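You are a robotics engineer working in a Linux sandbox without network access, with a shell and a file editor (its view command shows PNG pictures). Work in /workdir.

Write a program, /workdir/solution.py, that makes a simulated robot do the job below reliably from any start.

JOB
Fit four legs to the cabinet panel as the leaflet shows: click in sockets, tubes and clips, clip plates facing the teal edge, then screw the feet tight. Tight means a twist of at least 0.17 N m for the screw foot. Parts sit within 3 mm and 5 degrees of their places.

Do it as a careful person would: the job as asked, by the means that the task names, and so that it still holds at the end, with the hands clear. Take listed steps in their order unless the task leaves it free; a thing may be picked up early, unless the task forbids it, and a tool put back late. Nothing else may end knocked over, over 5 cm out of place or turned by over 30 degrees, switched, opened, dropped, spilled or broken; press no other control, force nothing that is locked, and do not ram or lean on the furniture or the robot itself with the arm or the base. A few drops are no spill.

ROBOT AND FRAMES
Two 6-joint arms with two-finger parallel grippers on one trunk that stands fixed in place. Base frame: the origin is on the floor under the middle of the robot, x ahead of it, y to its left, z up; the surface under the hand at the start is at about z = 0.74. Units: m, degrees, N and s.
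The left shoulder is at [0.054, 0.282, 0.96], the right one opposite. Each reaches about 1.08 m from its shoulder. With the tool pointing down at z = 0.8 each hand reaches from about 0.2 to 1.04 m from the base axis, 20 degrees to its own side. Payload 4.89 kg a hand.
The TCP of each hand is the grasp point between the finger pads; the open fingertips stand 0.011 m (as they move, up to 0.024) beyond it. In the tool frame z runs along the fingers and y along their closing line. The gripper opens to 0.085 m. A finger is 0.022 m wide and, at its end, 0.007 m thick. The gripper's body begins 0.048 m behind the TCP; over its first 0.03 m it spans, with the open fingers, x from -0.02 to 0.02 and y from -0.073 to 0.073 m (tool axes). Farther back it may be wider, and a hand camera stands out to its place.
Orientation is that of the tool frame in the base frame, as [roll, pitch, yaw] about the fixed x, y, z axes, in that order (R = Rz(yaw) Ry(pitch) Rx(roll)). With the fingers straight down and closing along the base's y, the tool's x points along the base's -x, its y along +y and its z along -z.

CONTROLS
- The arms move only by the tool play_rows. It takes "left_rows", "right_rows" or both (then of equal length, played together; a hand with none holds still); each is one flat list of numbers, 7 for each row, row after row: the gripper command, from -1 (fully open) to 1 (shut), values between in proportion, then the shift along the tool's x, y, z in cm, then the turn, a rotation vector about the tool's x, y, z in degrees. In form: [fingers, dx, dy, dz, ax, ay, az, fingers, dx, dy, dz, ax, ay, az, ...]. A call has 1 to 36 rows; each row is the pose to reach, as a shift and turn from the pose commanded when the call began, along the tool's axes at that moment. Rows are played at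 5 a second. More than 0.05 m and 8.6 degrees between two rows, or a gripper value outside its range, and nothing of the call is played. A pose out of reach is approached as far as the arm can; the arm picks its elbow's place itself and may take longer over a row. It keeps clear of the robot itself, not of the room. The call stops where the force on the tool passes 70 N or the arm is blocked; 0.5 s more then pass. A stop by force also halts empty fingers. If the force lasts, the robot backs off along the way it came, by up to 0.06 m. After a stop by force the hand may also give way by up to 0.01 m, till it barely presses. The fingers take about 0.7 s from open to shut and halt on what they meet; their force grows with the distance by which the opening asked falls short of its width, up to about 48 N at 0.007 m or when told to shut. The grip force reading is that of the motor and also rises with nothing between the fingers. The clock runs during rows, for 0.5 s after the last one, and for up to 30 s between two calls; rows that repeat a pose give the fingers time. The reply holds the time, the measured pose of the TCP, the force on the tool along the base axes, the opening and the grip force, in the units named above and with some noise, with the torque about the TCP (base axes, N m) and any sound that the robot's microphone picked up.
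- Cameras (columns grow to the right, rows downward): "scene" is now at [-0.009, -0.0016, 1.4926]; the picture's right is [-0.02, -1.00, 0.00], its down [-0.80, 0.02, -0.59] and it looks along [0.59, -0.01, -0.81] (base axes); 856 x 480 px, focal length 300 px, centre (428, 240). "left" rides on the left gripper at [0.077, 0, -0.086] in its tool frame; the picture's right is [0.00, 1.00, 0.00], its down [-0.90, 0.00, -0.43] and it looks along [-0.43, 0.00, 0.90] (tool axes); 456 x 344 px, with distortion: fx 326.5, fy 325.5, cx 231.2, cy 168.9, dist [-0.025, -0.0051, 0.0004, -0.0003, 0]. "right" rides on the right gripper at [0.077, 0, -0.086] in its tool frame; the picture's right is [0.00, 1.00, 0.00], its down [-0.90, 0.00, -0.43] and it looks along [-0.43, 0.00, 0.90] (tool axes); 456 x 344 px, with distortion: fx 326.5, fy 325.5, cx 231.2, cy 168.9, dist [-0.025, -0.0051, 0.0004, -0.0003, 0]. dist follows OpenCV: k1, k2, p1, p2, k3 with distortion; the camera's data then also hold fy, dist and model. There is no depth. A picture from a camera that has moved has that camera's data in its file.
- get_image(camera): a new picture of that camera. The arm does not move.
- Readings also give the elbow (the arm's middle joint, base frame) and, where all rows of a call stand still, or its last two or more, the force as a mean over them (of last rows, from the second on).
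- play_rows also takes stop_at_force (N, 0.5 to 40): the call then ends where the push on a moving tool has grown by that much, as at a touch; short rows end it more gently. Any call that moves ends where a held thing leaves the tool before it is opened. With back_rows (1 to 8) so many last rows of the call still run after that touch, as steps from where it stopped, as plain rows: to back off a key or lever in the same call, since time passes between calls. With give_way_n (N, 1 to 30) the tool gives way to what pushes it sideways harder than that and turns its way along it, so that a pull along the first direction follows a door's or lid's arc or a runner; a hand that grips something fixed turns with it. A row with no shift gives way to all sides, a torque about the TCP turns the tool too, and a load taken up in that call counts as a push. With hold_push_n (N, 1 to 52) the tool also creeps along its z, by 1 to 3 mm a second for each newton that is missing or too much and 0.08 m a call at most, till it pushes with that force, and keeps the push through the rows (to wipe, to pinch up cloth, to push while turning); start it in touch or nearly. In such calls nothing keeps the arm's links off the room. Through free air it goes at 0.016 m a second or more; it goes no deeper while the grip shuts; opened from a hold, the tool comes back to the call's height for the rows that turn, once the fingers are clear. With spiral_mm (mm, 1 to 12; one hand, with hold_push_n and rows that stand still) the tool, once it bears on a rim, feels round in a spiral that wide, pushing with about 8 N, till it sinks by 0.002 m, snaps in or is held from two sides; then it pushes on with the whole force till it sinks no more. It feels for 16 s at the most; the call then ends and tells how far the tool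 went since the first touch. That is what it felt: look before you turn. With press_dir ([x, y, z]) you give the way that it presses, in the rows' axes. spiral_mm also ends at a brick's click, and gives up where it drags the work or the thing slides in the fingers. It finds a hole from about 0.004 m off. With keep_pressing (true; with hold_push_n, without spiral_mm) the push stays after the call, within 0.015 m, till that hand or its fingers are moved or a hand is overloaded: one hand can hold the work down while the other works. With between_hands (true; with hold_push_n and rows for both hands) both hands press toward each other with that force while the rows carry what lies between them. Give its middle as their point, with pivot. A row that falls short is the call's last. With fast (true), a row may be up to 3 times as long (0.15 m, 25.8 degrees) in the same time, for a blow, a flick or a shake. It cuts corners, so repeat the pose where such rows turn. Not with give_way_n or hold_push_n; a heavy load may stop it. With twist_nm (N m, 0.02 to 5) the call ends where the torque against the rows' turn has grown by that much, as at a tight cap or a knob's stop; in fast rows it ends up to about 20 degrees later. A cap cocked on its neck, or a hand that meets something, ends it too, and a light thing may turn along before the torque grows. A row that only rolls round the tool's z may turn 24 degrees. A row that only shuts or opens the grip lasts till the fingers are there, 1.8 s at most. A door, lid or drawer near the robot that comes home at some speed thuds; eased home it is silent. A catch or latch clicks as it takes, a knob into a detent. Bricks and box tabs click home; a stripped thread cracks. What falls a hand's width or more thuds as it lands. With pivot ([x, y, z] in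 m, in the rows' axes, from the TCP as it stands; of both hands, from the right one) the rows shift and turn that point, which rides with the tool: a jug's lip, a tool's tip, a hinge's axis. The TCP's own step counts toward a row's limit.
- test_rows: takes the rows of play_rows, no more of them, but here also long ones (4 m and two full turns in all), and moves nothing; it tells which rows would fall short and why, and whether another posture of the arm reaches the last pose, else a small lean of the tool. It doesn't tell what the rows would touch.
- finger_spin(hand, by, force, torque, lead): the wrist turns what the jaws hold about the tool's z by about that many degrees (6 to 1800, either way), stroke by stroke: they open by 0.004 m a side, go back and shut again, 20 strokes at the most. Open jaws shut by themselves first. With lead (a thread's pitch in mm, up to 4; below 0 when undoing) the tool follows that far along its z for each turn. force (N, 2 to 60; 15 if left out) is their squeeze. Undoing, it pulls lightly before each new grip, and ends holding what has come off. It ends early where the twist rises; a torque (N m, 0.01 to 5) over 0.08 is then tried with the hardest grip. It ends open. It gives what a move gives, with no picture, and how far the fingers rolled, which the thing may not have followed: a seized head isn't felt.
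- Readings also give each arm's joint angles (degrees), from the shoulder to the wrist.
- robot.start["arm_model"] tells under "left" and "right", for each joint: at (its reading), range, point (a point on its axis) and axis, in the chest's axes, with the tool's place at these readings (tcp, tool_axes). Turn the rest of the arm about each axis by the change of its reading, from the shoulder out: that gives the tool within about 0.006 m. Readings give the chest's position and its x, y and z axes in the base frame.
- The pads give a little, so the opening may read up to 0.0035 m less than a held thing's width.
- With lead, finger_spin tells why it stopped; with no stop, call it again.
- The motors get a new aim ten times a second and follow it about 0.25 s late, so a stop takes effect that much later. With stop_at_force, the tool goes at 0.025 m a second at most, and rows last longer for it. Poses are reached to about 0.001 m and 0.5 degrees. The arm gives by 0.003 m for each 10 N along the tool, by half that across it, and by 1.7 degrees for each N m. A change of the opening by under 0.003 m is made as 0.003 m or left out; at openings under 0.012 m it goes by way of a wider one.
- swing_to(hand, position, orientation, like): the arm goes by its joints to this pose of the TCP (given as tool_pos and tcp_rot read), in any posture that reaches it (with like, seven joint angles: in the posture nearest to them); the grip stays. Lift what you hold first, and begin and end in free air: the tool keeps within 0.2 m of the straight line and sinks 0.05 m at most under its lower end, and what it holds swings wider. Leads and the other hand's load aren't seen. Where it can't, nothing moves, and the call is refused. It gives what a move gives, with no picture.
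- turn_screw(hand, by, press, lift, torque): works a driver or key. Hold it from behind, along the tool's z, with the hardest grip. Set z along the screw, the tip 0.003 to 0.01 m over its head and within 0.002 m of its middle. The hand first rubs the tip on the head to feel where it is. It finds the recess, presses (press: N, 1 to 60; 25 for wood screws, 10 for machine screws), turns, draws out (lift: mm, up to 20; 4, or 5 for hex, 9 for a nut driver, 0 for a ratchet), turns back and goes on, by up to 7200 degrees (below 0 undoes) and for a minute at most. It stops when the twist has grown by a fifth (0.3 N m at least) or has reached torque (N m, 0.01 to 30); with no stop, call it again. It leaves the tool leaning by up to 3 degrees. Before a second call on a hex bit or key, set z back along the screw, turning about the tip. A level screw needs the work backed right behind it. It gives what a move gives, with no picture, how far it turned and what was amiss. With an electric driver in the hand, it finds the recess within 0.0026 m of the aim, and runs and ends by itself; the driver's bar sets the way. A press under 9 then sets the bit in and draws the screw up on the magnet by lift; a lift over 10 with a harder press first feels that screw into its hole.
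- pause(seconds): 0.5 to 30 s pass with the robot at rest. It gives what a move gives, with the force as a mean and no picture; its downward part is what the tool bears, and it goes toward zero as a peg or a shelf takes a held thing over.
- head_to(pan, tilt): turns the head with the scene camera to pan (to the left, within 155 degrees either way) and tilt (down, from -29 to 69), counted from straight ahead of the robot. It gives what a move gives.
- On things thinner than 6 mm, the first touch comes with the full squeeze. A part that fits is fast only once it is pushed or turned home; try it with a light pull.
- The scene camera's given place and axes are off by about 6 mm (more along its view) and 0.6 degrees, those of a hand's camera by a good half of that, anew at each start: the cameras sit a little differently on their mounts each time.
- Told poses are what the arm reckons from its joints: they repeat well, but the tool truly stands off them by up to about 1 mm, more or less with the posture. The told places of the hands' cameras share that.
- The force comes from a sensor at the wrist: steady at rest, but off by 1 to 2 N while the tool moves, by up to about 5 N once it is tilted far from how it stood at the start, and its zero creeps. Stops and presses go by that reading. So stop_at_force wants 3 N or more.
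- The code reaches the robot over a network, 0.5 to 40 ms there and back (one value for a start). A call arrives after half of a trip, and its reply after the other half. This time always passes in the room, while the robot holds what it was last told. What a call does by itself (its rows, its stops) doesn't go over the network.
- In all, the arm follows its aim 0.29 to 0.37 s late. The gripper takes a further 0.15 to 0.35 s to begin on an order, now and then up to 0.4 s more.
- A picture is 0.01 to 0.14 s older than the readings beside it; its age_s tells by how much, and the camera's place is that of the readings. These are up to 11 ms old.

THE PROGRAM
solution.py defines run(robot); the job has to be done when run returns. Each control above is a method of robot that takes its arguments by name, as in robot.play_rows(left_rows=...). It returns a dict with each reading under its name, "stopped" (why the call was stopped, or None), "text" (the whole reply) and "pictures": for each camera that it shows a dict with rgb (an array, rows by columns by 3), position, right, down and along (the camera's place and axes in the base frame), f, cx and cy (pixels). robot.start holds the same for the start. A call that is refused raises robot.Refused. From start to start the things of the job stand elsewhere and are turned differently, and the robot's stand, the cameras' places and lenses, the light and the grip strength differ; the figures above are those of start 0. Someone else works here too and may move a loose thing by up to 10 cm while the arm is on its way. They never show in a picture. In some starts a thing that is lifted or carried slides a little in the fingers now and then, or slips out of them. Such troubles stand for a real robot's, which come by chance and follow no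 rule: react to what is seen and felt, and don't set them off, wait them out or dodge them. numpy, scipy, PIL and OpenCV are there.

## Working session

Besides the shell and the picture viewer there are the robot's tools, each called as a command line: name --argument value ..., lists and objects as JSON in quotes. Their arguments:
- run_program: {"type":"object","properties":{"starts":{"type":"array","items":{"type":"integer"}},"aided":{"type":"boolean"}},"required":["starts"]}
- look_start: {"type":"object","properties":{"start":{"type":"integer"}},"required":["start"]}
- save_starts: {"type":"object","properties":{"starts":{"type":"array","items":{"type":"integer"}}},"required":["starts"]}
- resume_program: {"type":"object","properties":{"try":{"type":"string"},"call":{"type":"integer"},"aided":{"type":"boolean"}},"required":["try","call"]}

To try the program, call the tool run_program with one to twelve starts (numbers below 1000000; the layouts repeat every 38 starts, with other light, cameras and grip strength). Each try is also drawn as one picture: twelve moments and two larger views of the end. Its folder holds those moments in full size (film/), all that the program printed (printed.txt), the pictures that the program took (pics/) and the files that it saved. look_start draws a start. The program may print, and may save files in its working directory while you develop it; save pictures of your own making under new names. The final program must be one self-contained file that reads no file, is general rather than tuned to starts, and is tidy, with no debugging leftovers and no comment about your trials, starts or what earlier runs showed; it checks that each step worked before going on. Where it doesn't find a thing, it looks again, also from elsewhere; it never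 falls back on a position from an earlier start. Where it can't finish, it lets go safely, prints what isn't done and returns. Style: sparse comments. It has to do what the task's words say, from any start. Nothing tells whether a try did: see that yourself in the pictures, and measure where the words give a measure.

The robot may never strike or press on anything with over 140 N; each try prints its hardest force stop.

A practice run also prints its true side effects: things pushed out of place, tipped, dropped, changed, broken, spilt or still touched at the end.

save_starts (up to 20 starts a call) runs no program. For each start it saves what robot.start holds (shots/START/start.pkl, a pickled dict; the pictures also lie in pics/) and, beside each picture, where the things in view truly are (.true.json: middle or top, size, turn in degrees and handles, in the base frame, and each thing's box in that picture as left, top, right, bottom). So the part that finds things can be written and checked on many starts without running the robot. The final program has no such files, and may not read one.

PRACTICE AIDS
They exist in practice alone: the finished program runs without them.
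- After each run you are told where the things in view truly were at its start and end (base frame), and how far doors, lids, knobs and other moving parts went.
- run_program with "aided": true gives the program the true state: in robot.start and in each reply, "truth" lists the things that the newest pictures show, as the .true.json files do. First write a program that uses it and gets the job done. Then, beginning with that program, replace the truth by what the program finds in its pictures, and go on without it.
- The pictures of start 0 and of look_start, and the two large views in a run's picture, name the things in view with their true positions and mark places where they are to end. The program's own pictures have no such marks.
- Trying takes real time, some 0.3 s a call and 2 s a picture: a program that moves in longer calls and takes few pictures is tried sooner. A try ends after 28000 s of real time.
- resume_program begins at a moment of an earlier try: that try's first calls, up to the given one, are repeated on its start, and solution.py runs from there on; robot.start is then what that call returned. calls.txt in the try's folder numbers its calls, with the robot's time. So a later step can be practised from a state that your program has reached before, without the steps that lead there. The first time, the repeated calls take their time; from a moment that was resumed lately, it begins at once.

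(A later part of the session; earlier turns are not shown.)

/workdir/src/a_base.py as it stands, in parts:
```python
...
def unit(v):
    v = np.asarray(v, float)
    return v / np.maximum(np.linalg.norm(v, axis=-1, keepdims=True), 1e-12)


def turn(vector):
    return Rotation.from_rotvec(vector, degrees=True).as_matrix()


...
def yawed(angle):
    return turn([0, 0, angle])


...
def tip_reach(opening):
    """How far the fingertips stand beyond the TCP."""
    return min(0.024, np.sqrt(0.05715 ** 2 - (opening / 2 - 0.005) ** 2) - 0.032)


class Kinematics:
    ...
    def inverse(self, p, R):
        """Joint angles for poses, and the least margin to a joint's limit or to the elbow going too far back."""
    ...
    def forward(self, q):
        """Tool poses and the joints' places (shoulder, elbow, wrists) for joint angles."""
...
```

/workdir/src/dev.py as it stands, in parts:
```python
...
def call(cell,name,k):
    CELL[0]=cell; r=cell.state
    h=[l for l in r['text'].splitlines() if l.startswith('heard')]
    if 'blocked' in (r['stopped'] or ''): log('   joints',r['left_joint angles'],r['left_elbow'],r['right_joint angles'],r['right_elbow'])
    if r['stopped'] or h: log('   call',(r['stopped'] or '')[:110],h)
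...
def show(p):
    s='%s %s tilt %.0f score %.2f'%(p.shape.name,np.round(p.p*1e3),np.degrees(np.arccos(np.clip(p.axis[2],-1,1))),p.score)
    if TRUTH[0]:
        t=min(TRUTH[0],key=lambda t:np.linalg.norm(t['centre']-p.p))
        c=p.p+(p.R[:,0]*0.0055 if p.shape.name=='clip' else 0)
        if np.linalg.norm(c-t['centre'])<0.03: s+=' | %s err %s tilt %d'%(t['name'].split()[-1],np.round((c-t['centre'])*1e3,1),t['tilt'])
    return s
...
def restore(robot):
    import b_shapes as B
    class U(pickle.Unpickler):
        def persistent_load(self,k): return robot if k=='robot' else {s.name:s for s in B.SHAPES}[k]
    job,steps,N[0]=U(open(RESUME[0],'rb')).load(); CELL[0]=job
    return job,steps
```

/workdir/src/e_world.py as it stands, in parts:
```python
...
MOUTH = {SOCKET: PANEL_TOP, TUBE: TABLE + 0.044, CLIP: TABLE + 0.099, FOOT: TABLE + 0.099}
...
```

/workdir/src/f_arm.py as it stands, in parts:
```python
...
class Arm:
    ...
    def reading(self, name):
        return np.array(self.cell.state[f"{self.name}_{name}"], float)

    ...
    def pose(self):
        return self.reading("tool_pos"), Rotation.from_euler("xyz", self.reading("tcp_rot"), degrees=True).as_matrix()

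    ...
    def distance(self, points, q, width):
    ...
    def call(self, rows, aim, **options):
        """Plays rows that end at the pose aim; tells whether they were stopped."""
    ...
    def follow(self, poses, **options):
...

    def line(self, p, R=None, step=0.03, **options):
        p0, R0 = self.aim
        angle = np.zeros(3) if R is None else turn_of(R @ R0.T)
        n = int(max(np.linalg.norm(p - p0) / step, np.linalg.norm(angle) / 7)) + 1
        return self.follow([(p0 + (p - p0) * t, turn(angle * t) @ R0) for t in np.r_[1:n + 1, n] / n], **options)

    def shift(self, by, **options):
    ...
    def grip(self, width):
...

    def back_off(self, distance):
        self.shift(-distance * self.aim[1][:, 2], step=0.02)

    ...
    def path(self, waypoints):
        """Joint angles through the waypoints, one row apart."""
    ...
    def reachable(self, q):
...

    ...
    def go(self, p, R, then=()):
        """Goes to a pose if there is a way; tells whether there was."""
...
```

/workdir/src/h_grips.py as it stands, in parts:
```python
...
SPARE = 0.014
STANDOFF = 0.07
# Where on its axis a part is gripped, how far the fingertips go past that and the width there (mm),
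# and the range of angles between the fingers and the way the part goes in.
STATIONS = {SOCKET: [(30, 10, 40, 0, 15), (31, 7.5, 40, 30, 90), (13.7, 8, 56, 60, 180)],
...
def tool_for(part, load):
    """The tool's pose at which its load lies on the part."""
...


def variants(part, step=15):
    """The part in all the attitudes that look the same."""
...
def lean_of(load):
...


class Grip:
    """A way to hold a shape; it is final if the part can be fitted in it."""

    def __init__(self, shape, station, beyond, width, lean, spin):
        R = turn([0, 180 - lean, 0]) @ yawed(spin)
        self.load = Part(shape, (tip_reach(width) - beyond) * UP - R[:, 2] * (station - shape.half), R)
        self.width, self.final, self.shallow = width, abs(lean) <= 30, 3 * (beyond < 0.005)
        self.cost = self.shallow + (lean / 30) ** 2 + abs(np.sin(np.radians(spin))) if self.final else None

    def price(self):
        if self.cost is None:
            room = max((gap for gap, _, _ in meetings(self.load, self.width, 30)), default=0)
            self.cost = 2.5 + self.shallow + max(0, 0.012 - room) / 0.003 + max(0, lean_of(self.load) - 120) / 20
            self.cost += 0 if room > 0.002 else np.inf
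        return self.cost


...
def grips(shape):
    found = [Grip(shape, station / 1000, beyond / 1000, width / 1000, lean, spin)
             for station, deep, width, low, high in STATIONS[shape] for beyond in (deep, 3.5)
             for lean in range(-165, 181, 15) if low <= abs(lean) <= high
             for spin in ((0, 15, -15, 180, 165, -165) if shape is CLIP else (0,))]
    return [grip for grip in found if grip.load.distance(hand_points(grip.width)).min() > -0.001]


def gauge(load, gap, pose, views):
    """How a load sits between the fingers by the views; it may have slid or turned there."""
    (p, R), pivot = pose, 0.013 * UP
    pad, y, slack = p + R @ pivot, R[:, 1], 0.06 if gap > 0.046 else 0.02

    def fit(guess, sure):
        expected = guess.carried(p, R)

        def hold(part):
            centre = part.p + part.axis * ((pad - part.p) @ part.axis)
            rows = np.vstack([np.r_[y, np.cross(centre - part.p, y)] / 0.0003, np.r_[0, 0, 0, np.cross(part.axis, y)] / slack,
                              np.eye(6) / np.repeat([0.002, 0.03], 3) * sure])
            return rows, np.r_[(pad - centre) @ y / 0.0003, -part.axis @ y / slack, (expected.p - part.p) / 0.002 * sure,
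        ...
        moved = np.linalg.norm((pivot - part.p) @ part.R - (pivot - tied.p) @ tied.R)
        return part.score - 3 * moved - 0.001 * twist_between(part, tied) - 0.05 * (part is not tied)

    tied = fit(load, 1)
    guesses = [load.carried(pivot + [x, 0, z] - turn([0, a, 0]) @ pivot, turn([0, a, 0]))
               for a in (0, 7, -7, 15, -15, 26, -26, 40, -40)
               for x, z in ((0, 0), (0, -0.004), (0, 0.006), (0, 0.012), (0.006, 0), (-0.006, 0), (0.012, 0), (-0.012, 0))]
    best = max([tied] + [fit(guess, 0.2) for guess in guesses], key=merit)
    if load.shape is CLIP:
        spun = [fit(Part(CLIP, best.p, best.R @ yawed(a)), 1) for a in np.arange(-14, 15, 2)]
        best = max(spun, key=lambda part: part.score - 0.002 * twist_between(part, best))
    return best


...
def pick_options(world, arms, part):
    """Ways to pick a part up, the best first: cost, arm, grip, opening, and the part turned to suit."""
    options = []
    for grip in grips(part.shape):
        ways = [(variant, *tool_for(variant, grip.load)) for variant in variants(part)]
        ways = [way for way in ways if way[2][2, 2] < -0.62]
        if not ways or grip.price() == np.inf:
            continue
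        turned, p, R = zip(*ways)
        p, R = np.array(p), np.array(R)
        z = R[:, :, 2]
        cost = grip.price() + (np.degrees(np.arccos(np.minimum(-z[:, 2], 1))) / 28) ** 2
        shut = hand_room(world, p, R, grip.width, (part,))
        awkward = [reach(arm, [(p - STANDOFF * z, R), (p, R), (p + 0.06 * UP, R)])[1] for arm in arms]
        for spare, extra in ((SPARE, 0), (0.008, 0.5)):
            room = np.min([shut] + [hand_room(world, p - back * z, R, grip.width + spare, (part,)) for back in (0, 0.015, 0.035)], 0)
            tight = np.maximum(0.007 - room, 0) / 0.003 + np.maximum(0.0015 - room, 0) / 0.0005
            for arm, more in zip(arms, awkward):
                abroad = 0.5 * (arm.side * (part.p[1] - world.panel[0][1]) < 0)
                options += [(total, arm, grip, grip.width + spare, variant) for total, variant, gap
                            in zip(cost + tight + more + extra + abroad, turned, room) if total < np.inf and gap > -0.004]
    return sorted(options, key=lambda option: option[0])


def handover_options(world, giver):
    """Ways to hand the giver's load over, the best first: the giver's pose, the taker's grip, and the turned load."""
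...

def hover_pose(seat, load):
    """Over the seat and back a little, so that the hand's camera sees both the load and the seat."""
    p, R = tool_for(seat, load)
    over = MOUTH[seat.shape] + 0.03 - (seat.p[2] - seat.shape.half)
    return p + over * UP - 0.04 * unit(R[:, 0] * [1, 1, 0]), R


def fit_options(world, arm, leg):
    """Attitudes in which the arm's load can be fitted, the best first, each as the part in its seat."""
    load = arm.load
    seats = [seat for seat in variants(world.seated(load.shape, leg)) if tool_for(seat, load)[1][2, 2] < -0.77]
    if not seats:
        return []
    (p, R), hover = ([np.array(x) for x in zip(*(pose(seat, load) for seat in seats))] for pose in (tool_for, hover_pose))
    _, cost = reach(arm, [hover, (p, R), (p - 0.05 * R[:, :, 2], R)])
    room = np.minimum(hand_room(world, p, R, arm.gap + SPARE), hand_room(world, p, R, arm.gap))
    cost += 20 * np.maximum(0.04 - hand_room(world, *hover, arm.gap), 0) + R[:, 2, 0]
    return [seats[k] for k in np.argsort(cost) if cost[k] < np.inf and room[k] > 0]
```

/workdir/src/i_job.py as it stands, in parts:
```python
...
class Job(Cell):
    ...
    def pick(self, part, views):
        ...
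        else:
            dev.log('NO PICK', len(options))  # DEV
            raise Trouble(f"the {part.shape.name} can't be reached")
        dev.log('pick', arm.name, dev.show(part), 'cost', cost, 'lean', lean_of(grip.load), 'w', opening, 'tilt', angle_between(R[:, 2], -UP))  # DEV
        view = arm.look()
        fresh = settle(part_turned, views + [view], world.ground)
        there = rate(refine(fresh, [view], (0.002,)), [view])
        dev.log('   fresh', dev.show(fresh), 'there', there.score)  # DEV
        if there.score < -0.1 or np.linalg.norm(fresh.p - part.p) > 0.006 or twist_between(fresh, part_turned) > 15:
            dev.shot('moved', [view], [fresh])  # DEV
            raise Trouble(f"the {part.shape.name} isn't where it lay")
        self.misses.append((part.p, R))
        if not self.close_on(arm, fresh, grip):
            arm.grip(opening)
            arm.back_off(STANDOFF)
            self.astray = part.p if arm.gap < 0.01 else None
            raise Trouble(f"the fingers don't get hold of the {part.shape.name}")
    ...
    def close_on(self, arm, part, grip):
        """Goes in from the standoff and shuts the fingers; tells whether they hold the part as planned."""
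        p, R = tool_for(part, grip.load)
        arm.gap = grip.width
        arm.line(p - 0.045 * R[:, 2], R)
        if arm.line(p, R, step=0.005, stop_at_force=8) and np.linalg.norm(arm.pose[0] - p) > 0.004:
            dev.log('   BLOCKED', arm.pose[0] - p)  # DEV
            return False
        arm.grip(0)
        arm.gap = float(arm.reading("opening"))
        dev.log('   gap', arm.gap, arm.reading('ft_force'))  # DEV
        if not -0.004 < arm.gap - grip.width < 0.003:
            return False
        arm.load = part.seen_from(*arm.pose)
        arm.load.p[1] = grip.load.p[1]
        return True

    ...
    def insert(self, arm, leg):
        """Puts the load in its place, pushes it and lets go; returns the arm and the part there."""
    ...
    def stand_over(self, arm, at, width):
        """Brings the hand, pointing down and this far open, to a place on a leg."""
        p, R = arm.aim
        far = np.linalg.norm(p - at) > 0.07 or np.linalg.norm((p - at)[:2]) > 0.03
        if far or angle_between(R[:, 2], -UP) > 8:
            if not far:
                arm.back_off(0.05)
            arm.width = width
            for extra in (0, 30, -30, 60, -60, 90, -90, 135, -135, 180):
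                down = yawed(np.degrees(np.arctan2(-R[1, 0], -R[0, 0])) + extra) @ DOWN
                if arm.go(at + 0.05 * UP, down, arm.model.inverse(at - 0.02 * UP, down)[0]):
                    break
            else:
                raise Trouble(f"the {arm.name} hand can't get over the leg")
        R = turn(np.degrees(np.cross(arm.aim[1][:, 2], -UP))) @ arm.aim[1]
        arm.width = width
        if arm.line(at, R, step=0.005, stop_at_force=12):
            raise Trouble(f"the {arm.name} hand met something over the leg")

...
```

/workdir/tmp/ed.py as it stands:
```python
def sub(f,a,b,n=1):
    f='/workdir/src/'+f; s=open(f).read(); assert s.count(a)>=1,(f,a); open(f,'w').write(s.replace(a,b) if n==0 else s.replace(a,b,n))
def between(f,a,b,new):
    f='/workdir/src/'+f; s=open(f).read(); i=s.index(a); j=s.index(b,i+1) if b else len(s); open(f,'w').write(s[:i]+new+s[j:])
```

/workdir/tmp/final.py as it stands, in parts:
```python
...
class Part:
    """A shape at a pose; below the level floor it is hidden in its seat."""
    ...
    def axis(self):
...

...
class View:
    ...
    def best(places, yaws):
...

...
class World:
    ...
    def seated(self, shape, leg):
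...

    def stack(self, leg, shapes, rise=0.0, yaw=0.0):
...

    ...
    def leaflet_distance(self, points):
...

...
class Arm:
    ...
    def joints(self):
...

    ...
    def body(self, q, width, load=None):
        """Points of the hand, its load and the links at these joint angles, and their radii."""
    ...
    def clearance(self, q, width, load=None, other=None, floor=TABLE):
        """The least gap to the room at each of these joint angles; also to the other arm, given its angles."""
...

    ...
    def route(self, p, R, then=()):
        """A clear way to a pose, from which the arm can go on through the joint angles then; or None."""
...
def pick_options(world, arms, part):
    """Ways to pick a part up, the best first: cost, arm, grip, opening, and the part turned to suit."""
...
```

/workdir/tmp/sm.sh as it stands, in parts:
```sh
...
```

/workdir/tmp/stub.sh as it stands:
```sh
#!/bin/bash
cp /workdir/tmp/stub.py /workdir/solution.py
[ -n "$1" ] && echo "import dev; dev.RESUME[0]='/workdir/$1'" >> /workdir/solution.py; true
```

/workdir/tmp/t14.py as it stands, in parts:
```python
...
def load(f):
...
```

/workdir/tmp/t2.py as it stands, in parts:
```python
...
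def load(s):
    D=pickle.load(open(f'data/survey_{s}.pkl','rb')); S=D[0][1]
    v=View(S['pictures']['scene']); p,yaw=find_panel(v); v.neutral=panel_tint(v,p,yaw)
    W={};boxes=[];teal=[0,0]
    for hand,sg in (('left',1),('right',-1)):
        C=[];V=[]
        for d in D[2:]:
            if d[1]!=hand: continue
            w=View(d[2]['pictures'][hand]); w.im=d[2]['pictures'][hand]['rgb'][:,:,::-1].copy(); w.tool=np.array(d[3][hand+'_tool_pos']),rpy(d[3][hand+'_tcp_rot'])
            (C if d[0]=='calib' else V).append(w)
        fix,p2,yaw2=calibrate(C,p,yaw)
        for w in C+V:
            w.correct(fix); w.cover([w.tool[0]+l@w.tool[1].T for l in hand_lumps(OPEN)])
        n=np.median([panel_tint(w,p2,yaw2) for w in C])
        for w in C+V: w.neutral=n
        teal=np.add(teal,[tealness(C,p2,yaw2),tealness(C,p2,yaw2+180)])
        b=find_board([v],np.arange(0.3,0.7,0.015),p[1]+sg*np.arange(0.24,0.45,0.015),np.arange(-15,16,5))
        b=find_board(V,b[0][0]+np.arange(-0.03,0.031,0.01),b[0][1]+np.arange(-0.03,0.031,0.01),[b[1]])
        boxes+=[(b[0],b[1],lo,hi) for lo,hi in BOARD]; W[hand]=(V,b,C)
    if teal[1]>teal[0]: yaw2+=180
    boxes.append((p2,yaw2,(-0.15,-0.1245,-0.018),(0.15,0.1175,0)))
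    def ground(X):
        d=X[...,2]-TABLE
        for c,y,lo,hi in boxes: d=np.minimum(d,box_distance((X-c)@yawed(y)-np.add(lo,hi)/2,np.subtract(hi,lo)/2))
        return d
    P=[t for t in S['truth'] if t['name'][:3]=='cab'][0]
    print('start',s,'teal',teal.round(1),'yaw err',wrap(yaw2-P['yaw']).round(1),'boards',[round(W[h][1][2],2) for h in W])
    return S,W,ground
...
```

```bash
cd /workdir && python - <<'E'
import sys; sys.path.insert(0,'tmp')
from ed import *
# gentle closing
sub('f_arm.py','''    def back_off(self, distance):''','''    def clasp(self, width):
        """Shuts the fingers on a thing of about this width, meeting it slowly; returns the opening."""
        rows = []
        for self.width in (width + 0.0055, width + 0.0022, width - 0.0011, width - 0.0044, 0):
            rows += self.rows([self.aim])
        self.call(rows, self.aim)
        return float(self.reading("opening"))

    def back_off(self, distance):''')
sub('i_job.py','''        arm.grip(0)
        arm.gap = float(arm.reading("opening"))
''','''        arm.gap = arm.clasp(grip.width)
''')
sub('i_job.py','''        if arm.line(p, R, step=0.005, stop_at_force=8) and np.linalg.norm(arm.pose[0] - p) > 0.004:''','''        arm.line(p, R, step=0.005, stop_at_force=8)
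        if np.linalg.norm(arm.pose[0] - p) > 0.004:''')
sub('f_arm.py','''    def line(self, p, R=None, step=0.03, **options):
''','''    def line(self, p, R=None, step=0.03, **options):
        """Goes straight to a pose; tells whether it was stopped or fell short."""
''')
sub('f_arm.py','''        return self.follow([(p0 + (p - p0) * t, turn(angle * t) @ R0) for t in np.r_[1:n + 1, n] / n], **options)
''','''        poses = [(p0 + (p - p0) * t, turn(angle * t) @ R0) for t in np.r_[1:n + 1, n] / n]
        return self.follow(poses, **options) or np.linalg.norm(self.pose[0] - p) > 0.005
''')
sub('i_job.py','there.score < -0.1 or','there.score < -0.25 or')
sub('h_grips.py','''abroad = 0.5 * (arm.side * (part.p[1] - world.panel[0][1]) < 0)''','''abroad = 0.5 * (arm.side * (part.p[1] - world.panel[0][1]) < 0) + 10 * max(-arm.side * part.p[1] - 0.15, 0)''')
sub('i_job.py','''        arm.width = width
        if arm.line(at, R, step=0.005, stop_at_force=12):''','''        arm.width = max(width, arm.width)
        if arm.line(at, R, step=0.005, stop_at_force=12):''')
# clip grips over plate and ring
between('h_grips.py','class Grip:','    def price','''class Grip:
    """A way to hold a shape; it is final if the part can be fitted in it. A clip is best held by its plate and ring."""

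    def __init__(self, shape, station, beyond, width, lean, spin):
        R, flat = turn([0, 180 - lean, 0]) @ yawed(spin), abs(spin) == 90
        self.width, self.final, self.shallow = width + PLATE * flat, abs(lean) <= 30, 3 * (beyond < 0.005)
        self.load = Part(shape, (tip_reach(self.width) - beyond) * UP - R @ [PLATE / 2 * flat, 0, station - shape.half], R)
        rolls = 0.7 + (spin % 90 > 0) / 4 if shape is CLIP and not flat else 0
        self.cost = self.shallow + (lean / 30) ** 2 + rolls if self.final else None

''')
sub('h_grips.py','STANDOFF = 0.07\n','STANDOFF = 0.07\nPLATE = 0.011\n')
sub('h_grips.py','(0, 15, -15, 180, 165, -165)','(90, -90, 0, 15, -15, 180, 165, -165)')
sub('h_grips.py','''    pad, y, slack = p + R @ pivot, R[:, 1], 0.06 if gap > 0.046 else 0.02
''','''    flat = np.sign(load.R[1, 0]) * (load.shape is CLIP and gap > 0.045)
    y, slack = R[:, 1], 0.06 if gap > 0.046 and not flat else 0.02
    pad = p + R @ pivot - flat * PLATE / 2 * y
''')
sub('h_grips.py','''    if load.shape is CLIP:
        spun''','''    if flat:
        x, z = np.array([0, flat, 0]), unit(best.axis * [1, 0, 1])
        best.R = np.stack([x, np.cross(z, x), z], 1)
    elif load.shape is CLIP:
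        spun''')
between('h_grips.py','def hover_pose','def fit_options','''def hover_pose(seat, load):
    """Over the seat and back far enough for the hand's camera to see the seat past the load."""
    p, R = tool_for(seat, load)
    mouth = np.array([*seat.p[:2], MOUTH[seat.shape]])
    for back in (0.04, 0.05, 0.06, 0.07):
        at = p + (mouth[2] + 0.03 - seat.p[2] + seat.shape.half) * UP - back * unit(R[:, 0] * [1, 1, 0])
        if load.distance(np.linspace(LENS, (mouth - at) @ R, 40)).min() > 0.015:
            break
    return at, R


''')
sub('h_grips.py','PLATE = 0.011\n','PLATE = 0.011\nLENS = np.array([0.077, 0, -0.086])\n')
E
cat > tmp/t18.py <<'E'
from t14 import *
class Fake: pass
dev.RESUME[0]=sys.argv[1]; dev.F[0]=open('/dev/null','w')
job,steps=dev.restore(Fake())
if __name__=='__main__':
  for sh in SHAPES:
    s=''
    for g in grips(sh):
        if g.final and not g.shallow:
            seat=[v for v in variants(job.world.seated(sh,0)) if tool_for(v,g.load)[1][2,2]<0][0]
            at,R=hover_pose(seat,g.load); p,_=tool_for(seat,g.load)
            s+=' %d/%d:%.0f'%(np.sign(g.load.axis[0])*lean_of(g.load),g.width*1e3,np.linalg.norm((at-p)[:2])*1e3)
    print(sh.name,s)
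  for sh in (FOOT,SOCKET,TUBE):
    for g in grips(sh):
        if g.final or g.shallow or g.price()==np.inf or lean_of(g.load)<80: continue
        n=[]
        for arm in job.arms:
            arm.load,arm.gap=g.load,g.width
            n.append(len(list(itertools.islice(handover_options(job.world,arm),60)))); arm.load=None
        if min(n)<40: print(sh.name,'%d'%(np.sign(g.load.axis[0])*lean_of(g.load)),g.width,'price %.1f'%g.price(),n)
E
ls runs/024_start9/step* | tail -1; time python tmp/t18.py runs/024_start9/step_0578.pkl
```

```text
runs/024_start9/step_0578.pkl
socket  -14/40:40 0/40:40 15/40:50 -30/40:40 29/40:60
tube  -30/30:40 -14/30:40 0/30:40 15/30:40 29/30:50
clip  -30/50:40 -30/50:40 -30/39:40 -30/39:40 -30/39:40 -30/39:40 -30/39:40 -30/39:40 -14/50:40 -14/50:40 -14/39:40 -14/39:40 -14/39:40 -14/39:40 -14/39:40 -14/39:40 0/50:40 0/50:40 0/39:40 0/39:40 0/39:40 0/39:40 0/39:40 0/39:40 15/50:40 15/50:40 15/39:40 15/39:40 15/39:40 15/39:50 15/39:50 15/39:50 29/50:50 29/50:50 29/39:50 29/39:50 29/39:50 29/39:60 29/39:70 29/39:70
foot  -30/51:40 -14/51:40 0/51:40 15/51:40 29/51:60
real	0m47.733s
user	0m47.719s
sys	0m0.088s
```

```bash
cd /workdir && cat > tmp/t19.py <<'E'
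from t18 import *
def put(arm,p,R):
    q=arm.model.inverse(p,R)[0][0]
    job.state=dict(job.state); job.state.update({arm.name+'_tool_pos':p,arm.name+'_tcp_rot':Rotation.from_matrix(R).as_euler('xyz',degrees=True),arm.name+'_joint angles':np.insert(q,2,0)}); arm.aim=p,R
Arm.reachable=lambda s,q:True
if __name__=='__main__':
  w=job.world
  part=[p for p in w.loose if p.shape is FOOT][0]; print(dev.show(part))
  for a in job.arms: put(a,np.array([0.36,0.74*a.side,TABLE+0.38]),DOWN)
  for cost,arm,grip,op,turned in pick_options(w,job.arms,part)[:12:3]:
    p,R=tool_for(turned,grip.load); put(arm,p+0.08*UP,R); arm.load,arm.gap,arm.width=grip.load,grip.width,0
    job.state[arm.name+'_opening']=grip.width
    w.loose=[]
    opts=list(itertools.islice(handover_options(w,arm),0,60,3))
    print(arm.name,lean_of(grip.load),arm.joints.round(),len(opts),[int(arm.route(*o[0]) is not None) for o in opts])
    for o in opts[:2]:
        q=arm.model.inverse(*o[0])[0][0]; print('   ',q.round(),arm.clearance([arm.joints,q],grip.width,arm.load,arm.other.joints,TABLE+0.07))
    put(arm,np.array([0.36,0.74*arm.side,TABLE+0.38]),DOWN); arm.load=None
E
python tmp/t19.py runs/024_start9/step_0578.pkl
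```

```text
foot [ 768. -240.  762.] tilt 180 score 0.15
right 165.00000000000003 [ -2.  38.  81. 119.  75. -92.] 20 [1, 1, 1, 1, 1, 1, 1, 1, 1, 1, 1, 1, 1, 1, 1, 1, 1, 1, 1, 1]
    [  29.    8.  136.  192.   82. -144.] [0.011 0.076]
    [  15.   -1.  143.  173.   46. -150.] [0.011 0.08 ]
right 165.00000000000003 [ -1.  35.  88. 131.  77. -60.] 20 [1, 1, 1, 1, 1, 1, 1, 1, 1, 1, 1, 1, 1, 1, 1, 1, 1, 1, 1, 1]
    [  29.    9.  137.  195.   82. -133.] [0.011 0.074]
    [  22.   30.  134.  233.   73. -144.] [0.011 0.029]
right 165.00000000000003 [  1.  34.  92. 139.  83. -28.] 20 [1, 1, 1, 1, 1, 1, 1, 1, 1, 1, 1, 1, 1, 1, 1, 1, 1, 1, 1, 1]
    [ 5. 29. 95. 80. 28.  0.] [0.011 0.079]
    [  28.   29.  142.  242.   78. -130.] [0.011 0.067]
right 165.00000000000003 [  4.  34.  92. 141.  91.   4.] 20 [0, 0, 0, 0, 0, 0, 0, 0, 0, 0, 0, 0, 0, 0, 0, 0, 0, 0, 0, 0]
    [  8.  29. 131. 216.  38. 110.] [0.011 0.039]
    [ 10.  27. 142. 228.  39. 101.] [0.011 0.03 ]
```

```bash
cd /workdir && cat > tmp/t20.py <<'E'
from t19 import *
w=job.world
part=[p for p in w.loose if p.shape is FOOT][0]
for a in job.arms: put(a,np.array([0.36,0.74*a.side,TABLE+0.38]),DOWN)
cost,arm,grip,op,turned=pick_options(w,job.arms,part)[9]
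p,R=tool_for(turned,grip.load); put(arm,p+0.08*UP,R); arm.load,arm.gap,arm.width=grip.load,grip.width,0
job.state[arm.name+'_opening']=grip.width; w.loose=[]
o=next(handover_options(w,arm))
old=Arm.clearance
def cl(s,q,width,load=None,other=None,floor=TABLE):
    d=old(s,q,width,load,other,floor)
    if len(d)>3:
        k=d.argmin(); P,r=s.body(q[k],width,load); e=w.distance(P[0])-r; j=e.argmin()
        print((d*1e3).round().astype(int),k,j-len(r),P[0,j],w.leaflet_distance(P[0,j]))
    return d
Arm.clearance=cl
arm.route(*o[0]); print(w.leaflet)
E
python tmp/t20.py runs/024_start9/step_0578.pkl
```

```text
[ 11   7  -1  -8 -11 -12 -12 -12  -9  11  33  25  28  43  44  39] 5 -694 [ 0.742 -0.134  0.857] -0.012
[ 11  19  15   7   3  -6 -12 -12 -12  -9   9  31  37  37  48  47  39] 6 -55 [ 0.754 -0.132  0.887] -0.012
[11 19 23 35 43 70 50 45 52 32 23 18  8 -1 -2  7 27 42 43 49 56 59 39] 14 -20 [ 0.469 -0.056  0.856] 0.24787870573591886
[ 11  18  23  40  41  29  12  -5 -12 -12  -6   9  27  49  74  80  85  91  81  39] 8 -24 [ 0.775 -0.127  0.947] -0.012
[11 18 23 42 47 53 76 96 96 94 92 89 85 81 74 67 65 72 80 80 80 81 90 82 39] 0 -562 [ 0.769 -0.168  0.925] 0.018532890213418956
[ 11  17  16  36  60  67  89 118 105  96  89  81  74  72  77  82  95 118 145 174 208 239 206 165 122  80  39] 0 -562 [ 0.769 -0.168  0.925] 0.018532890213418956
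[ 11  17  16  35  59  66  87 118 110 108 130 164 201 240 242 239 235 225 216 209 205 203 205 209 216 226 238 241 204 163 121  79  39] 0 -562 [ 0.769 -0.168  0.925] 0.018532890213418956
(array([0.812, 0.07 , 0.74 ]), np.float64(-5.2))
```

```bash
cd /workdir && python - <<'E'
import sys; sys.path.insert(0,'tmp')
from ed import *
between('f_arm.py','''        for way in ways:
''','''    def go(self''','''        narrow = []
        for way in ways:
            q = self.path([start, *way, goal])
            at = self.model.forward(q)[0]
            gone, left = (np.linalg.norm(at - at[k], axis=1) for k in (0, -1))
            gaps = self.clearance(q, width, self.load, other, TABLE + 0.07)
            roomy, passable = ((gaps >= np.minimum(np.minimum(ends[0] + slope * gone, ends[1] + 0.2 * left) - 0.002, 0.025)).all()
                               for slope in (0.2, 0.05))
            if roomy and self.reachable(np.vstack([q[1:], *then])):
                return q[1:]
            narrow += [q[1:]] if passable and not roomy else []
        return next((q for q in narrow[::-1] if self.reachable(np.vstack([q, *then]))), None)

''')
E
python tmp/t19.py runs/024_start9/step_0578.pkl | grep right; tmp/stub.sh
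```

```text
right 165.00000000000003 [ -2.  38.  81. 119.  75. -92.] 20 [1, 1, 1, 1, 1, 1, 1, 1, 1, 1, 1, 1, 1, 1, 1, 1, 1, 1, 1, 1]
right 165.00000000000003 [ -1.  35.  88. 131.  77. -60.] 20 [1, 1, 1, 1, 1, 1, 1, 1, 1, 1, 1, 1, 1, 1, 1, 1, 1, 1, 1, 1]
right 165.00000000000003 [  1.  34.  92. 139.  83. -28.] 20 [1, 1, 1, 1, 1, 1, 1, 1, 1, 1, 1, 1, 1, 1, 1, 1, 1, 1, 1, 1]
right 165.00000000000003 [  4.  34.  92. 141.  91.   4.] 20 [1, 1, 1, 1, 1, 1, 1, 1, 1, 1, 1, 1, 1, 1, 1, 1, 1, 1, 1, 1]
```

run_program --starts '[5,7,10,11,12,14,15,16]' --aided true

```text
start 5: the program ran to its end; ended at 955 s after 593 calls; force stops 0; side effects: lg tube0 on the floor; picture: runs/028_start5/film.png
truly, at the start (base frame, m): cabinet bottom panel middle [0.496, 0.094, 0.749], turned 14.0 degrees; leg socket middle [0.357, 0.507, 0.759], turned -3.0 degrees; leg tube middle [0.624, 0.537, 0.77], turned -171.0 degrees; screw foot middle [0.665, 0.363, 0.773], turned 54.0 degrees; plinth clip middle [0.544, 0.514, 0.761], turned 44.0 degrees; leg socket middle [0.396, -0.174, 0.771], turned 92.0 degrees; leg tube middle [0.634, -0.421, 0.759], turned 71.0 degrees; screw foot middle [0.579, -0.368, 0.757], turned 84.0 degrees; plinth clip middle [0.541, -0.291, 0.761], turned -87.0 degrees; leg socket middle [0.459, 0.476, 0.773], turned -93.0 degrees; leg tube middle [0.544, 0.422, 0.77], turned 104.0 degrees; screw foot middle [0.628, 0.466, 0.775], turned -93.0 degrees; leg socket middle [0.429, -0.39, 0.766], turned 90.0 degrees; leg tube middle [0.514, -0.188, 0.77], turned 67.0 degrees; screw foot middle [0.742, -0.24, 0.761], turned -143.0 degrees; parts board middle [0.523, -0.217, 0.758], turned -87.0 degrees
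truly, at the end (base frame, m): cabinet bottom panel middle [0.497, 0.094, 0.749], turned 14.0 degrees; leg socket middle [0.58, 0.194, 0.765], turned 27.0 degrees; screw foot middle [0.665, 0.363, 0.773], turned 54.0 degrees; plinth clip middle [0.544, 0.514, 0.761], turned 44.0 degrees; leg socket middle [0.616, 0.053, 0.765], turned 72.0 degrees; leg tube middle [0.616, 0.053, 0.801], turned 165.0 degrees; screw foot middle [0.579, -0.368, 0.757], turned 84.0 degrees; plinth clip middle [0.541, -0.291, 0.761], turned -87.0 degrees; leg socket middle [0.412, 0.002, 0.765], turned -105.0 degrees; leg tube middle [0.58, 0.194, 0.801], turned 179.0 degrees; screw foot middle [0.628, 0.466, 0.775], turned -93.0 degrees; leg socket middle [0.376, 0.142, 0.765], turned 61.0 degrees; leg tube middle [0.412, 0.002, 0.801], turned 178.0 degrees; screw foot middle [0.742, -0.24, 0.761], turned -143.0 degrees
Stopped: no tube is to be found.
Not done: tube of leg 4, clip of leg 1, clip of leg 2, foot of leg 1, foot of leg 2, foot of leg 3, foot of leg 4

start 7: the program ran to its end; ended at 1182 s after 692 calls; force stops 0; side effects: none; picture: runs/028_start7/film.png
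truly, at the start (base frame, m): cabinet bottom panel middle [0.423, -0.049, 0.749], turned 1.0 degrees; leg socket middle [0.357, 0.274, 0.771], turned 20.0 degrees; leg tube middle [0.399, 0.095, 0.757], turned -103.0 degrees; screw foot middle [0.584, 0.421, 0.757], turned -150.0 degrees; plinth clip middle [0.504, 0.357, 0.761], turned 2.0 degrees; leg socket middle [0.318, -0.369, 0.759], turned -7.0 degrees; leg tube middle [0.339, -0.275, 0.77], turned -174.0 degrees; screw foot middle [0.565, -0.227, 0.761], turned 67.0 degrees; plinth clip middle [0.516, -0.453, 0.761], turned 0.0 degrees; leg socket middle [0.387, 0.435, 0.766], turned -160.0 degrees; leg tube middle [0.487, 0.256, 0.79], turned -93.0 degrees; screw foot middle [0.576, 0.316, 0.775], turned -93.0 degrees; leg socket middle [0.422, -0.529, 0.766], turned -26.0 degrees; leg tube middle [0.501, -0.349, 0.77], turned 31.0 degrees; screw foot middle [0.575, -0.42, 0.775], turned -90.0 degrees; parts board middle [0.473, 0.272, 0.758], turned -93.0 degrees
truly, at the end (base frame, m): cabinet bottom panel middle [0.425, -0.049, 0.749], turned 0.0 degrees; leg socket middle [0.32, -0.119, 0.765], turned 26.0 degrees; leg tube middle [0.32, -0.119, 0.801], turned -74.0 degrees; screw foot middle [0.319, 0.026, 0.838], turned 103.0 degrees; plinth clip middle [0.53, -0.124, 0.806], turned 0.0 degrees; leg socket middle [0.319, 0.026, 0.765], turned -7.0 degrees; leg tube middle [0.319, 0.026, 0.801], turned -150.0 degrees; screw foot middle [0.32, -0.119, 0.838], turned 84.0 degrees; plinth clip middle [0.32, -0.124, 0.806], turned 0.0 degrees; leg socket middle [0.53, -0.118, 0.765], turned -76.0 degrees; leg tube middle [0.53, -0.118, 0.801], turned -100.0 degrees; screw foot middle [0.529,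 0.027, 0.838], turned -89.0 degrees; leg socket middle [0.529, 0.027, 0.765], turned -143.0 degrees; leg tube middle [0.529, 0.027, 0.801], turned 150.0 degrees; screw foot middle [0.53, -0.118, 0.838], turned -9.0 degrees
All four legs are fitted and their feet are tight.

start 10: the program ran to its end; ended at 1154 s after 629 calls; force stops 0; side effects: none; picture: runs/028_start10/film.png
truly, at the start (base frame, m): cabinet bottom panel middle [0.431, 0.113, 0.749], turned -93.0 degrees; leg socket middle [0.504, 0.332, 0.771], turned 121.0 degrees; leg tube middle [0.407, 0.548, 0.77], turned 170.0 degrees; screw foot middle [0.582, 0.573, 0.757], turned 2.0 degrees; plinth clip middle [0.489, 0.495, 0.761], turned -90.0 degrees; leg socket middle [0.401, -0.17, 0.773], turned -87.0 degrees; leg tube middle [0.346, -0.098, 0.77], turned -163.0 degrees; screw foot middle [0.583, -0.095, 0.773], turned 168.0 degrees; plinth clip middle [0.492, -0.29, 0.761], turned -87.0 degrees; leg socket middle [0.405, 0.47, 0.773], turned -90.0 degrees; leg tube middle [0.509, 0.429, 0.77], turned 33.0 degrees; screw foot middle [0.575, 0.47, 0.775], turned -90.0 degrees; leg socket middle [0.41, -0.374, 0.766], turned 50.0 degrees; leg tube middle [0.488, -0.201, 0.79], turned -87.0 degrees; screw foot middle [0.612, -0.414, 0.761], turned 38.0 degrees; parts board middle [0.475, 0.42, 0.758], turned -90.0 degrees
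truly, at the end (base frame, m): cabinet bottom panel middle [0.432, 0.114, 0.749], turned -93.0 degrees; leg socket middle [0.357, 0.013, 0.765], turned 117.0 degrees; leg tube middle [0.502, 0.005, 0.801], turned 138.0 degrees; screw foot middle [0.513, 0.215, 0.838], turned 24.0 degrees; plinth clip middle [0.351, 0.014, 0.806], turned -93.0 degrees; leg socket middle [0.502, 0.005, 0.765], turned -103.0 degrees; leg tube middle [0.357, 0.013, 0.801], turned 155.0 degrees; screw foot middle [0.369, 0.223, 0.838], turned -141.0 degrees; plinth clip middle [0.363, 0.223, 0.806], turned -94.0 degrees; leg socket middle [0.369, 0.223, 0.765], turned -105.0 degrees; leg tube middle [0.513, 0.215, 0.801], turned 15.0 degrees; screw foot middle [0.357, 0.013, 0.838], turned -118.0 degrees; leg socket middle [0.513, 0.215, 0.765], turned 76.0 degrees; leg tube middle [0.369, 0.223, 0.801], turned -86.0 degrees; screw foot middle [0.502, 0.005, 0.838], turned 137.0 degrees
All four legs are fitted and their feet are tight.

start 11: the program ran to its end; ended at 1367 s after 814 calls; force stops 0; side effects: none; picture: runs/028_start11/film.png
truly, at the start (base frame, m): cabinet bottom panel middle [0.516, 0.095, 0.749], turned -93.0 degrees; leg socket middle [0.451, 0.269, 0.766], turned -170.0 degrees; leg tube middle [0.692, 0.62, 0.759], turned -121.0 degrees; screw foot middle [0.362, 0.451, 0.757], turned -68.0 degrees; plinth clip middle [0.539, 0.495, 0.761], turned -90.0 degrees; leg socket middle [0.383, -0.132, 0.771], turned 175.0 degrees; leg tube middle [0.583, -0.477, 0.758], turned -110.0 degrees; screw foot middle [0.61, -0.094, 0.767], turned 1.0 degrees; plinth clip middle [0.559, -0.323, 0.761], turned 83.0 degrees; leg socket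 middle [0.455, 0.47, 0.773], turned -90.0 degrees; leg tube middle [0.549, 0.419, 0.77], turned -159.0 degrees; screw foot middle [0.625, 0.47, 0.775], turned -90.0 degrees; leg socket middle [0.455, -0.27, 0.773], turned -90.0 degrees; leg tube middle [0.527, -0.203, 0.77], turned -34.0 degrees; screw foot middle [0.625, -0.27, 0.775], turned -90.0 degrees; parts board middle [0.525, -0.22, 0.758], turned -90.0 degrees
truly, at the end (base frame, m): cabinet bottom panel middle [0.517, 0.095, 0.749], turned -93.0 degrees; leg socket middle [0.598, 0.196, 0.765], turned 119.0 degrees; leg tube middle [0.453, 0.204, 0.801], turned 177.0 degrees; screw foot middle [0.598, 0.196, 0.838], turned -34.0 degrees; plinth clip middle [0.436, -0.006, 0.806], turned -93.0 degrees; leg socket middle [0.587, -0.014, 0.765], turned 173.0 degrees; leg tube middle [0.442, -0.006, 0.801], turned -60.0 degrees; screw foot middle [0.587, -0.014, 0.838], turned 87.0 degrees; plinth clip middle [0.448, 0.204, 0.806], turned -93.0 degrees; leg socket middle [0.453, 0.204, 0.765], turned -91.0 degrees; leg tube middle [0.598, 0.196, 0.801], turned -43.0 degrees; screw foot middle [0.453, 0.204, 0.838], turned -85.0 degrees; leg socket middle [0.442, -0.006, 0.765], turned -80.0 degrees; leg tube middle [0.587, -0.014, 0.801], turned -176.0 degrees; screw foot middle [0.442, -0.006, 0.838], turned -40.0 degrees
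All four legs are fitted and their feet are tight.

start 12: the program ran to its end; ended at 1186 s after 633 calls; force stops 0; side effects: none; picture: runs/028_start12/film.png
truly, at the start (base frame, m): cabinet bottom panel middle [0.446, 0.038, 0.749], turned -169.0 degrees; leg socket middle [0.405, 0.32, 0.773], turned -90.0 degrees; leg tube middle [0.313, 0.434, 0.763], turned 99.0 degrees; screw foot middle [0.334, 0.32, 0.773], turned -7.0 degrees; plinth clip middle [0.489, 0.445, 0.761], turned -90.0 degrees; leg socket middle [0.344, -0.201, 0.771], turned 89.0 degrees; leg tube middle [0.315, -0.324, 0.763], turned 123.0 degrees; screw foot middle [0.644, -0.254, 0.757], turned 103.0 degrees; plinth clip middle [0.489, -0.345, 0.761], turned -90.0 degrees; leg socket middle [0.405, 0.42, 0.773], turned -90.0 degrees; leg tube middle [0.503, 0.385, 0.77], turned 133.0 degrees; screw foot middle [0.575, 0.42, 0.775], turned -90.0 degrees; leg socket middle [0.405, -0.32, 0.773], turned -90.0 degrees; leg tube middle [0.486, -0.251, 0.77], turned 164.0 degrees; screw foot middle [0.596, -0.389, 0.773], turned -10.0 degrees; leaflet middle [0.777, 0.145, 0.873], turned -102.0 degrees
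truly, at the end (base frame, m): cabinet bottom panel middle [0.447, 0.039, 0.749], turned -168.0 degrees; leg socket middle [0.536, 0.127, 0.765], turned -84.0 degrees; leg tube middle [0.331, 0.085, 0.801], turned 72.0 degrees; screw foot middle [0.331, 0.085, 0.838], turned 1.0 degrees; plinth clip middle [0.329, 0.091, 0.806], turned -168.0 degrees; leg socket middle [0.36, -0.057, 0.765], turned 89.0 degrees; leg tube middle [0.565, -0.015, 0.801], turned -130.0 degrees; screw foot middle [0.565, -0.015, 0.838], turned 103.0 degrees; plinth clip middle [0.535, 0.133, 0.806], turned -168.0 degrees; leg socket middle [0.565, -0.015, 0.765], turned -137.0 degrees; leg tube middle [0.536, 0.127, 0.801], turned 29.0 degrees; screw foot middle [0.36, -0.057, 0.838], turned -159.0 degrees; leg socket middle [0.331, 0.085, 0.765], turned -75.0 degrees; leg tube middle [0.36, -0.057, 0.801], turned -79.0 degrees; screw foot middle [0.536, 0.127, 0.838], turned 13.0 degrees
All four legs are fitted and their feet are tight.

start 14: the program ran to its end; ended at 1245 s after 759 calls; force stops 0; side effects: none; picture: runs/028_start14/film.png
truly, at the start (base frame, m): cabinet bottom panel middle [0.418, 0.057, 0.749], turned -86.0 degrees; leg socket middle [0.355, 0.32, 0.773], turned -90.0 degrees; leg tube middle [0.54, 0.224, 0.762], turned -111.0 degrees; screw foot middle [0.244, 0.28, 0.757], turned 116.0 degrees; plinth clip middle [0.445, 0.486, 0.761], turned -127.0 degrees; leg socket middle [0.352, -0.225, 0.773], turned -88.0 degrees; leg tube middle [0.254, -0.182, 0.758], turned -178.0 degrees; screw foot middle [0.443, -0.189, 0.773], turned 132.0 degrees; plinth clip middle [0.447, -0.377, 0.761], turned -103.0 degrees; leg socket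 middle [0.333, 0.532, 0.765], turned -125.0 degrees; leg tube middle [0.42, 0.361, 0.77], turned 119.0 degrees; screw foot middle [0.525, 0.42, 0.775], turned -90.0 degrees; leg socket middle [0.355, -0.325, 0.773], turned -88.0 degrees; leg tube middle [0.424, -0.309, 0.77], turned -136.0 degrees; screw foot middle [0.526, -0.38, 0.774], turned 112.0 degrees; parts board middle [0.425, 0.37, 0.758], turned -90.0 degrees
truly, at the end (base frame, m): cabinet bottom panel middle [0.419, 0.058, 0.749], turned -86.0 degrees; leg socket middle [0.343, 0.159, 0.765], turned -99.0 degrees; leg tube middle [0.343, 0.159, 0.801], turned -138.0 degrees; screw foot middle [0.488, 0.168, 0.838], turned -91.0 degrees; plinth clip middle [0.337, 0.158, 0.806], turned -86.0 degrees; leg socket middle [0.501, -0.041, 0.765], turned -109.0 degrees; leg tube middle [0.357, -0.051, 0.801], turned -66.0 degrees; screw foot middle [0.357, -0.051, 0.838], turned 151.0 degrees; plinth clip middle [0.351, -0.051, 0.806], turned -87.0 degrees; leg socket middle [0.488, 0.168, 0.765], turned 29.0 degrees; leg tube middle [0.488, 0.168, 0.801], turned 104.0 degrees; screw foot middle [0.501, -0.041, 0.838], turned -111.0 degrees; leg socket middle [0.357, -0.051, 0.765], turned -75.0 degrees; leg tube middle [0.501, -0.041, 0.801], turned -122.0 degrees; screw foot middle [0.343, 0.159, 0.838], turned 160.0 degrees
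All four legs are fitted and their feet are tight.

start 15: the program ran to its end; ended at 1115 s after 589 calls; force stops 0; side effects: none; picture: runs/028_start15/film.png
truly, at the start (base frame, m): cabinet bottom panel middle [0.494, -0.055, 0.749], turned -93.0 degrees; leg socket middle [0.395, 0.223, 0.771], turned -111.0 degrees; leg tube middle [0.504, 0.144, 0.77], turned 7.0 degrees; screw foot middle [0.618, 0.426, 0.757], turned 10.0 degrees; plinth clip middle [0.536, 0.348, 0.761], turned -92.0 degrees; leg socket middle [0.395, -0.297, 0.771], turned -148.0 degrees; leg tube middle [0.548, -0.252, 0.77], turned -18.0 degrees; screw foot middle [0.682, -0.335, 0.761], turned -1.0 degrees; plinth clip middle [0.537, -0.449, 0.761], turned 118.0 degrees; leg socket middle [0.451, 0.327, 0.773], turned -92.0 degrees; leg tube middle [0.534, 0.258, 0.79], turned -92.0 degrees; screw foot middle [0.621, 0.32, 0.775], turned -92.0 degrees; leg socket middle [0.437, -0.524, 0.766], turned -3.0 degrees; leg tube middle [0.54, -0.355, 0.79], turned -90.0 degrees; screw foot middle [0.625, -0.42, 0.775], turned -90.0 degrees; parts board middle [0.519, 0.274, 0.758], turned -92.0 degrees
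truly, at the end (base frame, m): cabinet bottom panel middle [0.496, -0.054, 0.749], turned -94.0 degrees; leg socket middle [0.42, -0.155, 0.765], turned 163.0 degrees; leg tube middle [0.578, 0.046, 0.801], turned -171.0 degrees; screw foot middle [0.578, 0.046, 0.838], turned -80.0 degrees; plinth clip middle [0.428, 0.055, 0.806], turned -93.0 degrees; leg socket middle [0.565, -0.164, 0.765], turned -120.0 degrees; leg tube middle [0.565, -0.164, 0.801], turned -137.0 degrees; screw foot middle [0.565, -0.164, 0.838], turned 13.0 degrees; plinth clip middle [0.414, -0.154, 0.806], turned -94.0 degrees; leg socket middle [0.433, 0.055, 0.765], turned -95.0 degrees; leg tube middle [0.42, -0.155, 0.801], turned -152.0 degrees; screw foot middle [0.42, -0.155, 0.838], turned -151.0 degrees; leg socket middle [0.578, 0.046, 0.765], turned -159.0 degrees; leg tube middle [0.433, 0.055, 0.801], turned -86.0 degrees; screw foot middle [0.433, 0.055, 0.838], turned -70.0 degrees
All four legs are fitted and their feet are tight.

start 16: the program ran to its end; ended at 1164 s after 633 calls; force stops 0; side effects: none; picture: runs/028_start16/film.png
truly, at the start (base frame, m): cabinet bottom panel middle [0.475, 0.0, 0.749], turned -90.0 degrees; leg socket middle [0.502, 0.207, 0.771], turned -107.0 degrees; leg tube middle [0.47, 0.466, 0.759], turned 86.0 degrees; screw foot middle [0.318, 0.34, 0.761], turned -40.0 degrees; plinth clip middle [0.503, 0.392, 0.761], turned -82.0 degrees; leg socket middle [0.32, -0.336, 0.759], turned 40.0 degrees; leg tube middle [0.395, -0.168, 0.757], turned 96.0 degrees; screw foot middle [0.571, -0.199, 0.773], turned 1.0 degrees; plinth clip middle [0.61, -0.444, 0.761], turned -160.0 degrees; leg socket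 middle [0.405, 0.37, 0.773], turned -90.0 degrees; leg tube middle [0.473, 0.328, 0.77], turned 14.0 degrees; screw foot middle [0.575, 0.37, 0.775], turned -90.0 degrees; leg socket middle [0.405, -0.37, 0.773], turned -90.0 degrees; leg tube middle [0.499, -0.322, 0.77], turned 14.0 degrees; screw foot middle [0.575, -0.37, 0.775], turned -90.0 degrees; leaflet middle [0.752, -0.052, 0.873], turned -92.0 degrees
truly, at the end (base frame, m): cabinet bottom panel middle [0.475, 0.0, 0.749], turned -90.0 degrees; leg socket middle [0.406, -0.104, 0.765], turned -111.0 degrees; leg tube middle [0.551, -0.105, 0.801], turned 175.0 degrees; screw foot middle [0.406, -0.104, 0.838], turned -28.0 degrees; plinth clip middle [0.4, -0.104, 0.806], turned -89.0 degrees; leg socket middle [0.552, 0.105, 0.765], turned 21.0 degrees; leg tube middle [0.407, 0.106, 0.801], turned 154.0 degrees; screw foot middle [0.407, 0.106, 0.838], turned 13.0 degrees; plinth clip middle [0.401, 0.106, 0.806], turned -91.0 degrees; leg socket middle [0.407, 0.106, 0.765], turned -93.0 degrees; leg tube middle [0.406, -0.104, 0.801], turned 90.0 degrees; screw foot middle [0.552, 0.105, 0.838], turned -101.0 degrees; leg socket middle [0.551, -0.105, 0.765], turned -30.0 degrees; leg tube middle [0.552, 0.105, 0.801], turned -68.0 degrees; screw foot middle [0.551, -0.105, 0.838], turned -28.0 degrees
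All four legs are fitted and their feet are tight.
```

```bash
cd /workdir && tmp/sm.sh runs/028_start* | sed 's/\( S\)\{4,\}/ S…/' | cut -c1-700; grep -h "thud" runs/028_start5/log.txt | cut -c1-100; grep -h "pick " runs/028_start5/log.txt | head -3 | cut -c1-160; grep -h "pick " runs/028*/log.txt | awk '{for(i=1;i<=NF;i++) if($i=="cost" && $(i+1)>5.5) print}' | cut -c1-170
```

```text
== runs/028_start10 [627 1149]
|s0: n *|s1: *|s2: *|s3: H *|t0: *|t1: H *|t2: H *|t3: H n *|c0: <right hand met something over the > y-1.8 P30* y0.1|c1: * y-0.6|f0: -0.5|f1: -0.5|f2: H -0.5|f3: -0.8
== runs/028_start11 [812 1360]
|s0: <socket isn't seen where it lay> *|s1: *|s2: *|s3: S H n *|t0: sl H *|t1: H *|t2: H *|t3: H *|c0: <right hand met something over the > y-0.5 P30* y0.2|c1: <left hand met something over the l> y1.1 P30* y-0.0|f0: -0.4|f1: -0.6|f2: sl H sl -0.3|f3: H -0.6
== runs/028_start12 [631 1180]
|s0: *|s1: *|s2: n *|s3: n *|t0: H *|t1: H *|t2: H *|t3: H *|c0: <right hand met something over the > y-0.1 P30* y0.5|c1: * y0.6|f0: 0.4|f1: -0.8|f2: -0.7|f3: 0.2
== runs/028_start14 [757 1239]
|s0: *|s1: *|s2: *|s3: S H *|t0: H *|t1: H *|t2: H *|t3: H *|c0: <left hand met something over the l> y1.1 P30* y0.3|c1: * y-0.4|f0: -0.5|f1: -0.7|f2: 0.7|f3: S sl H -0.5
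== runs/028_start15 [587 1109]
|s0: *|s1: n *|s2: *|s3: H *|t0: *|t1: *|t2: H *|t3: H *|c0: sl n SPIRAL [ * y1.1|c1: sl n * y-0.7|f0: sl -0.3|f1: -0.7|f2: -0.5|f3: -0.6
== runs/028_start16 [631 1158]
|s0: *|s1: *|s2: n *|s3: *|t0: H *|t1: H *|t2: H *|t3: H *|c0: P30* y0.4|c1: sl <left hand met something over the l> y1.4 P30* y2.6|f0: -0.5|f1: -0.2|f2: -0.4|f3: -0.1
== runs/028_start5 [591 944]
|s0: *|s1: n *|s2: P30*|s3: H *|t0: <tube isn't seen where it lay> H *|t1: H sl n *|t2: H *|t3: S… <ube is to be found>
== runs/028_start7 [690 1176]
|s0: P30*|s1: H *|s2: H n *|s3: S S P30*|t0: sl H sl *|t1: *|t2: H *|t3: H *|c0: n SPIRAL [ * y-0.4|c1: * y-0.3|f0: -0.4|f1: -0.7|f2: -0.5|f3: -0.5
[70 126]    call  ['heard: thud']
[62 112] pick left socket [459. 475. 772.] tilt 0 score 0.20 | socket err [-0.5 -0.5 -1.1] tilt 0 cost 0.08 lean 0.0 w 0.054 tilt 0.002
[91 164] pick right socket [ 396. -174.  771.] tilt 1 score 0.16 | socket err [ 0.5 -0.3  0.1] tilt 0 cost 0.167 lean 0.0 w 0.054 tilt 0.686
[127 233] pick left socket [357. 508. 760.] tilt 29 score 0.08 | socket err [0.5 0.5 0.6] tilt 28 cost 1.651 lean 30.0 w 0.054 tilt 0.535
[755 1235] pick left foot [362. 451. 757.] tilt 58 score 0.12 | foot err [0.5 0.1 0.4] tilt 58 cost 9.443 lean 90.0 w 0.065 tilt 34.966
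[174 279] pick left tube [503. 384. 771.] tilt 92 score 0.09 | tube err [ 0.4 -0.6  1. ] tilt 90 cost 5.567 lean 90.0 w 0.044 tilt 1.891
[192 307] pick left tube [540. 224. 763.] tilt 102 score 0.13 | tube err [-0.2 -0.2  1.2] tilt 102 cost 7.626 lean 105.0 w 0.038 tilt 14.78
[700 1115] pick left foot [244. 281. 757.] tilt 59 score 0.07 | foot err [-0.4  0.6  0.3] tilt 60 cost 6.122 lean 75.0 w 0.033 tilt 15.685
[171 264] pick right tube [ 395. -168.  758.] tilt 90 score 0.13 | tube err [-0.2  0.1  0.6] tilt 90 cost 16.957 lean 90.0 w 0.038 tilt 15.002
```

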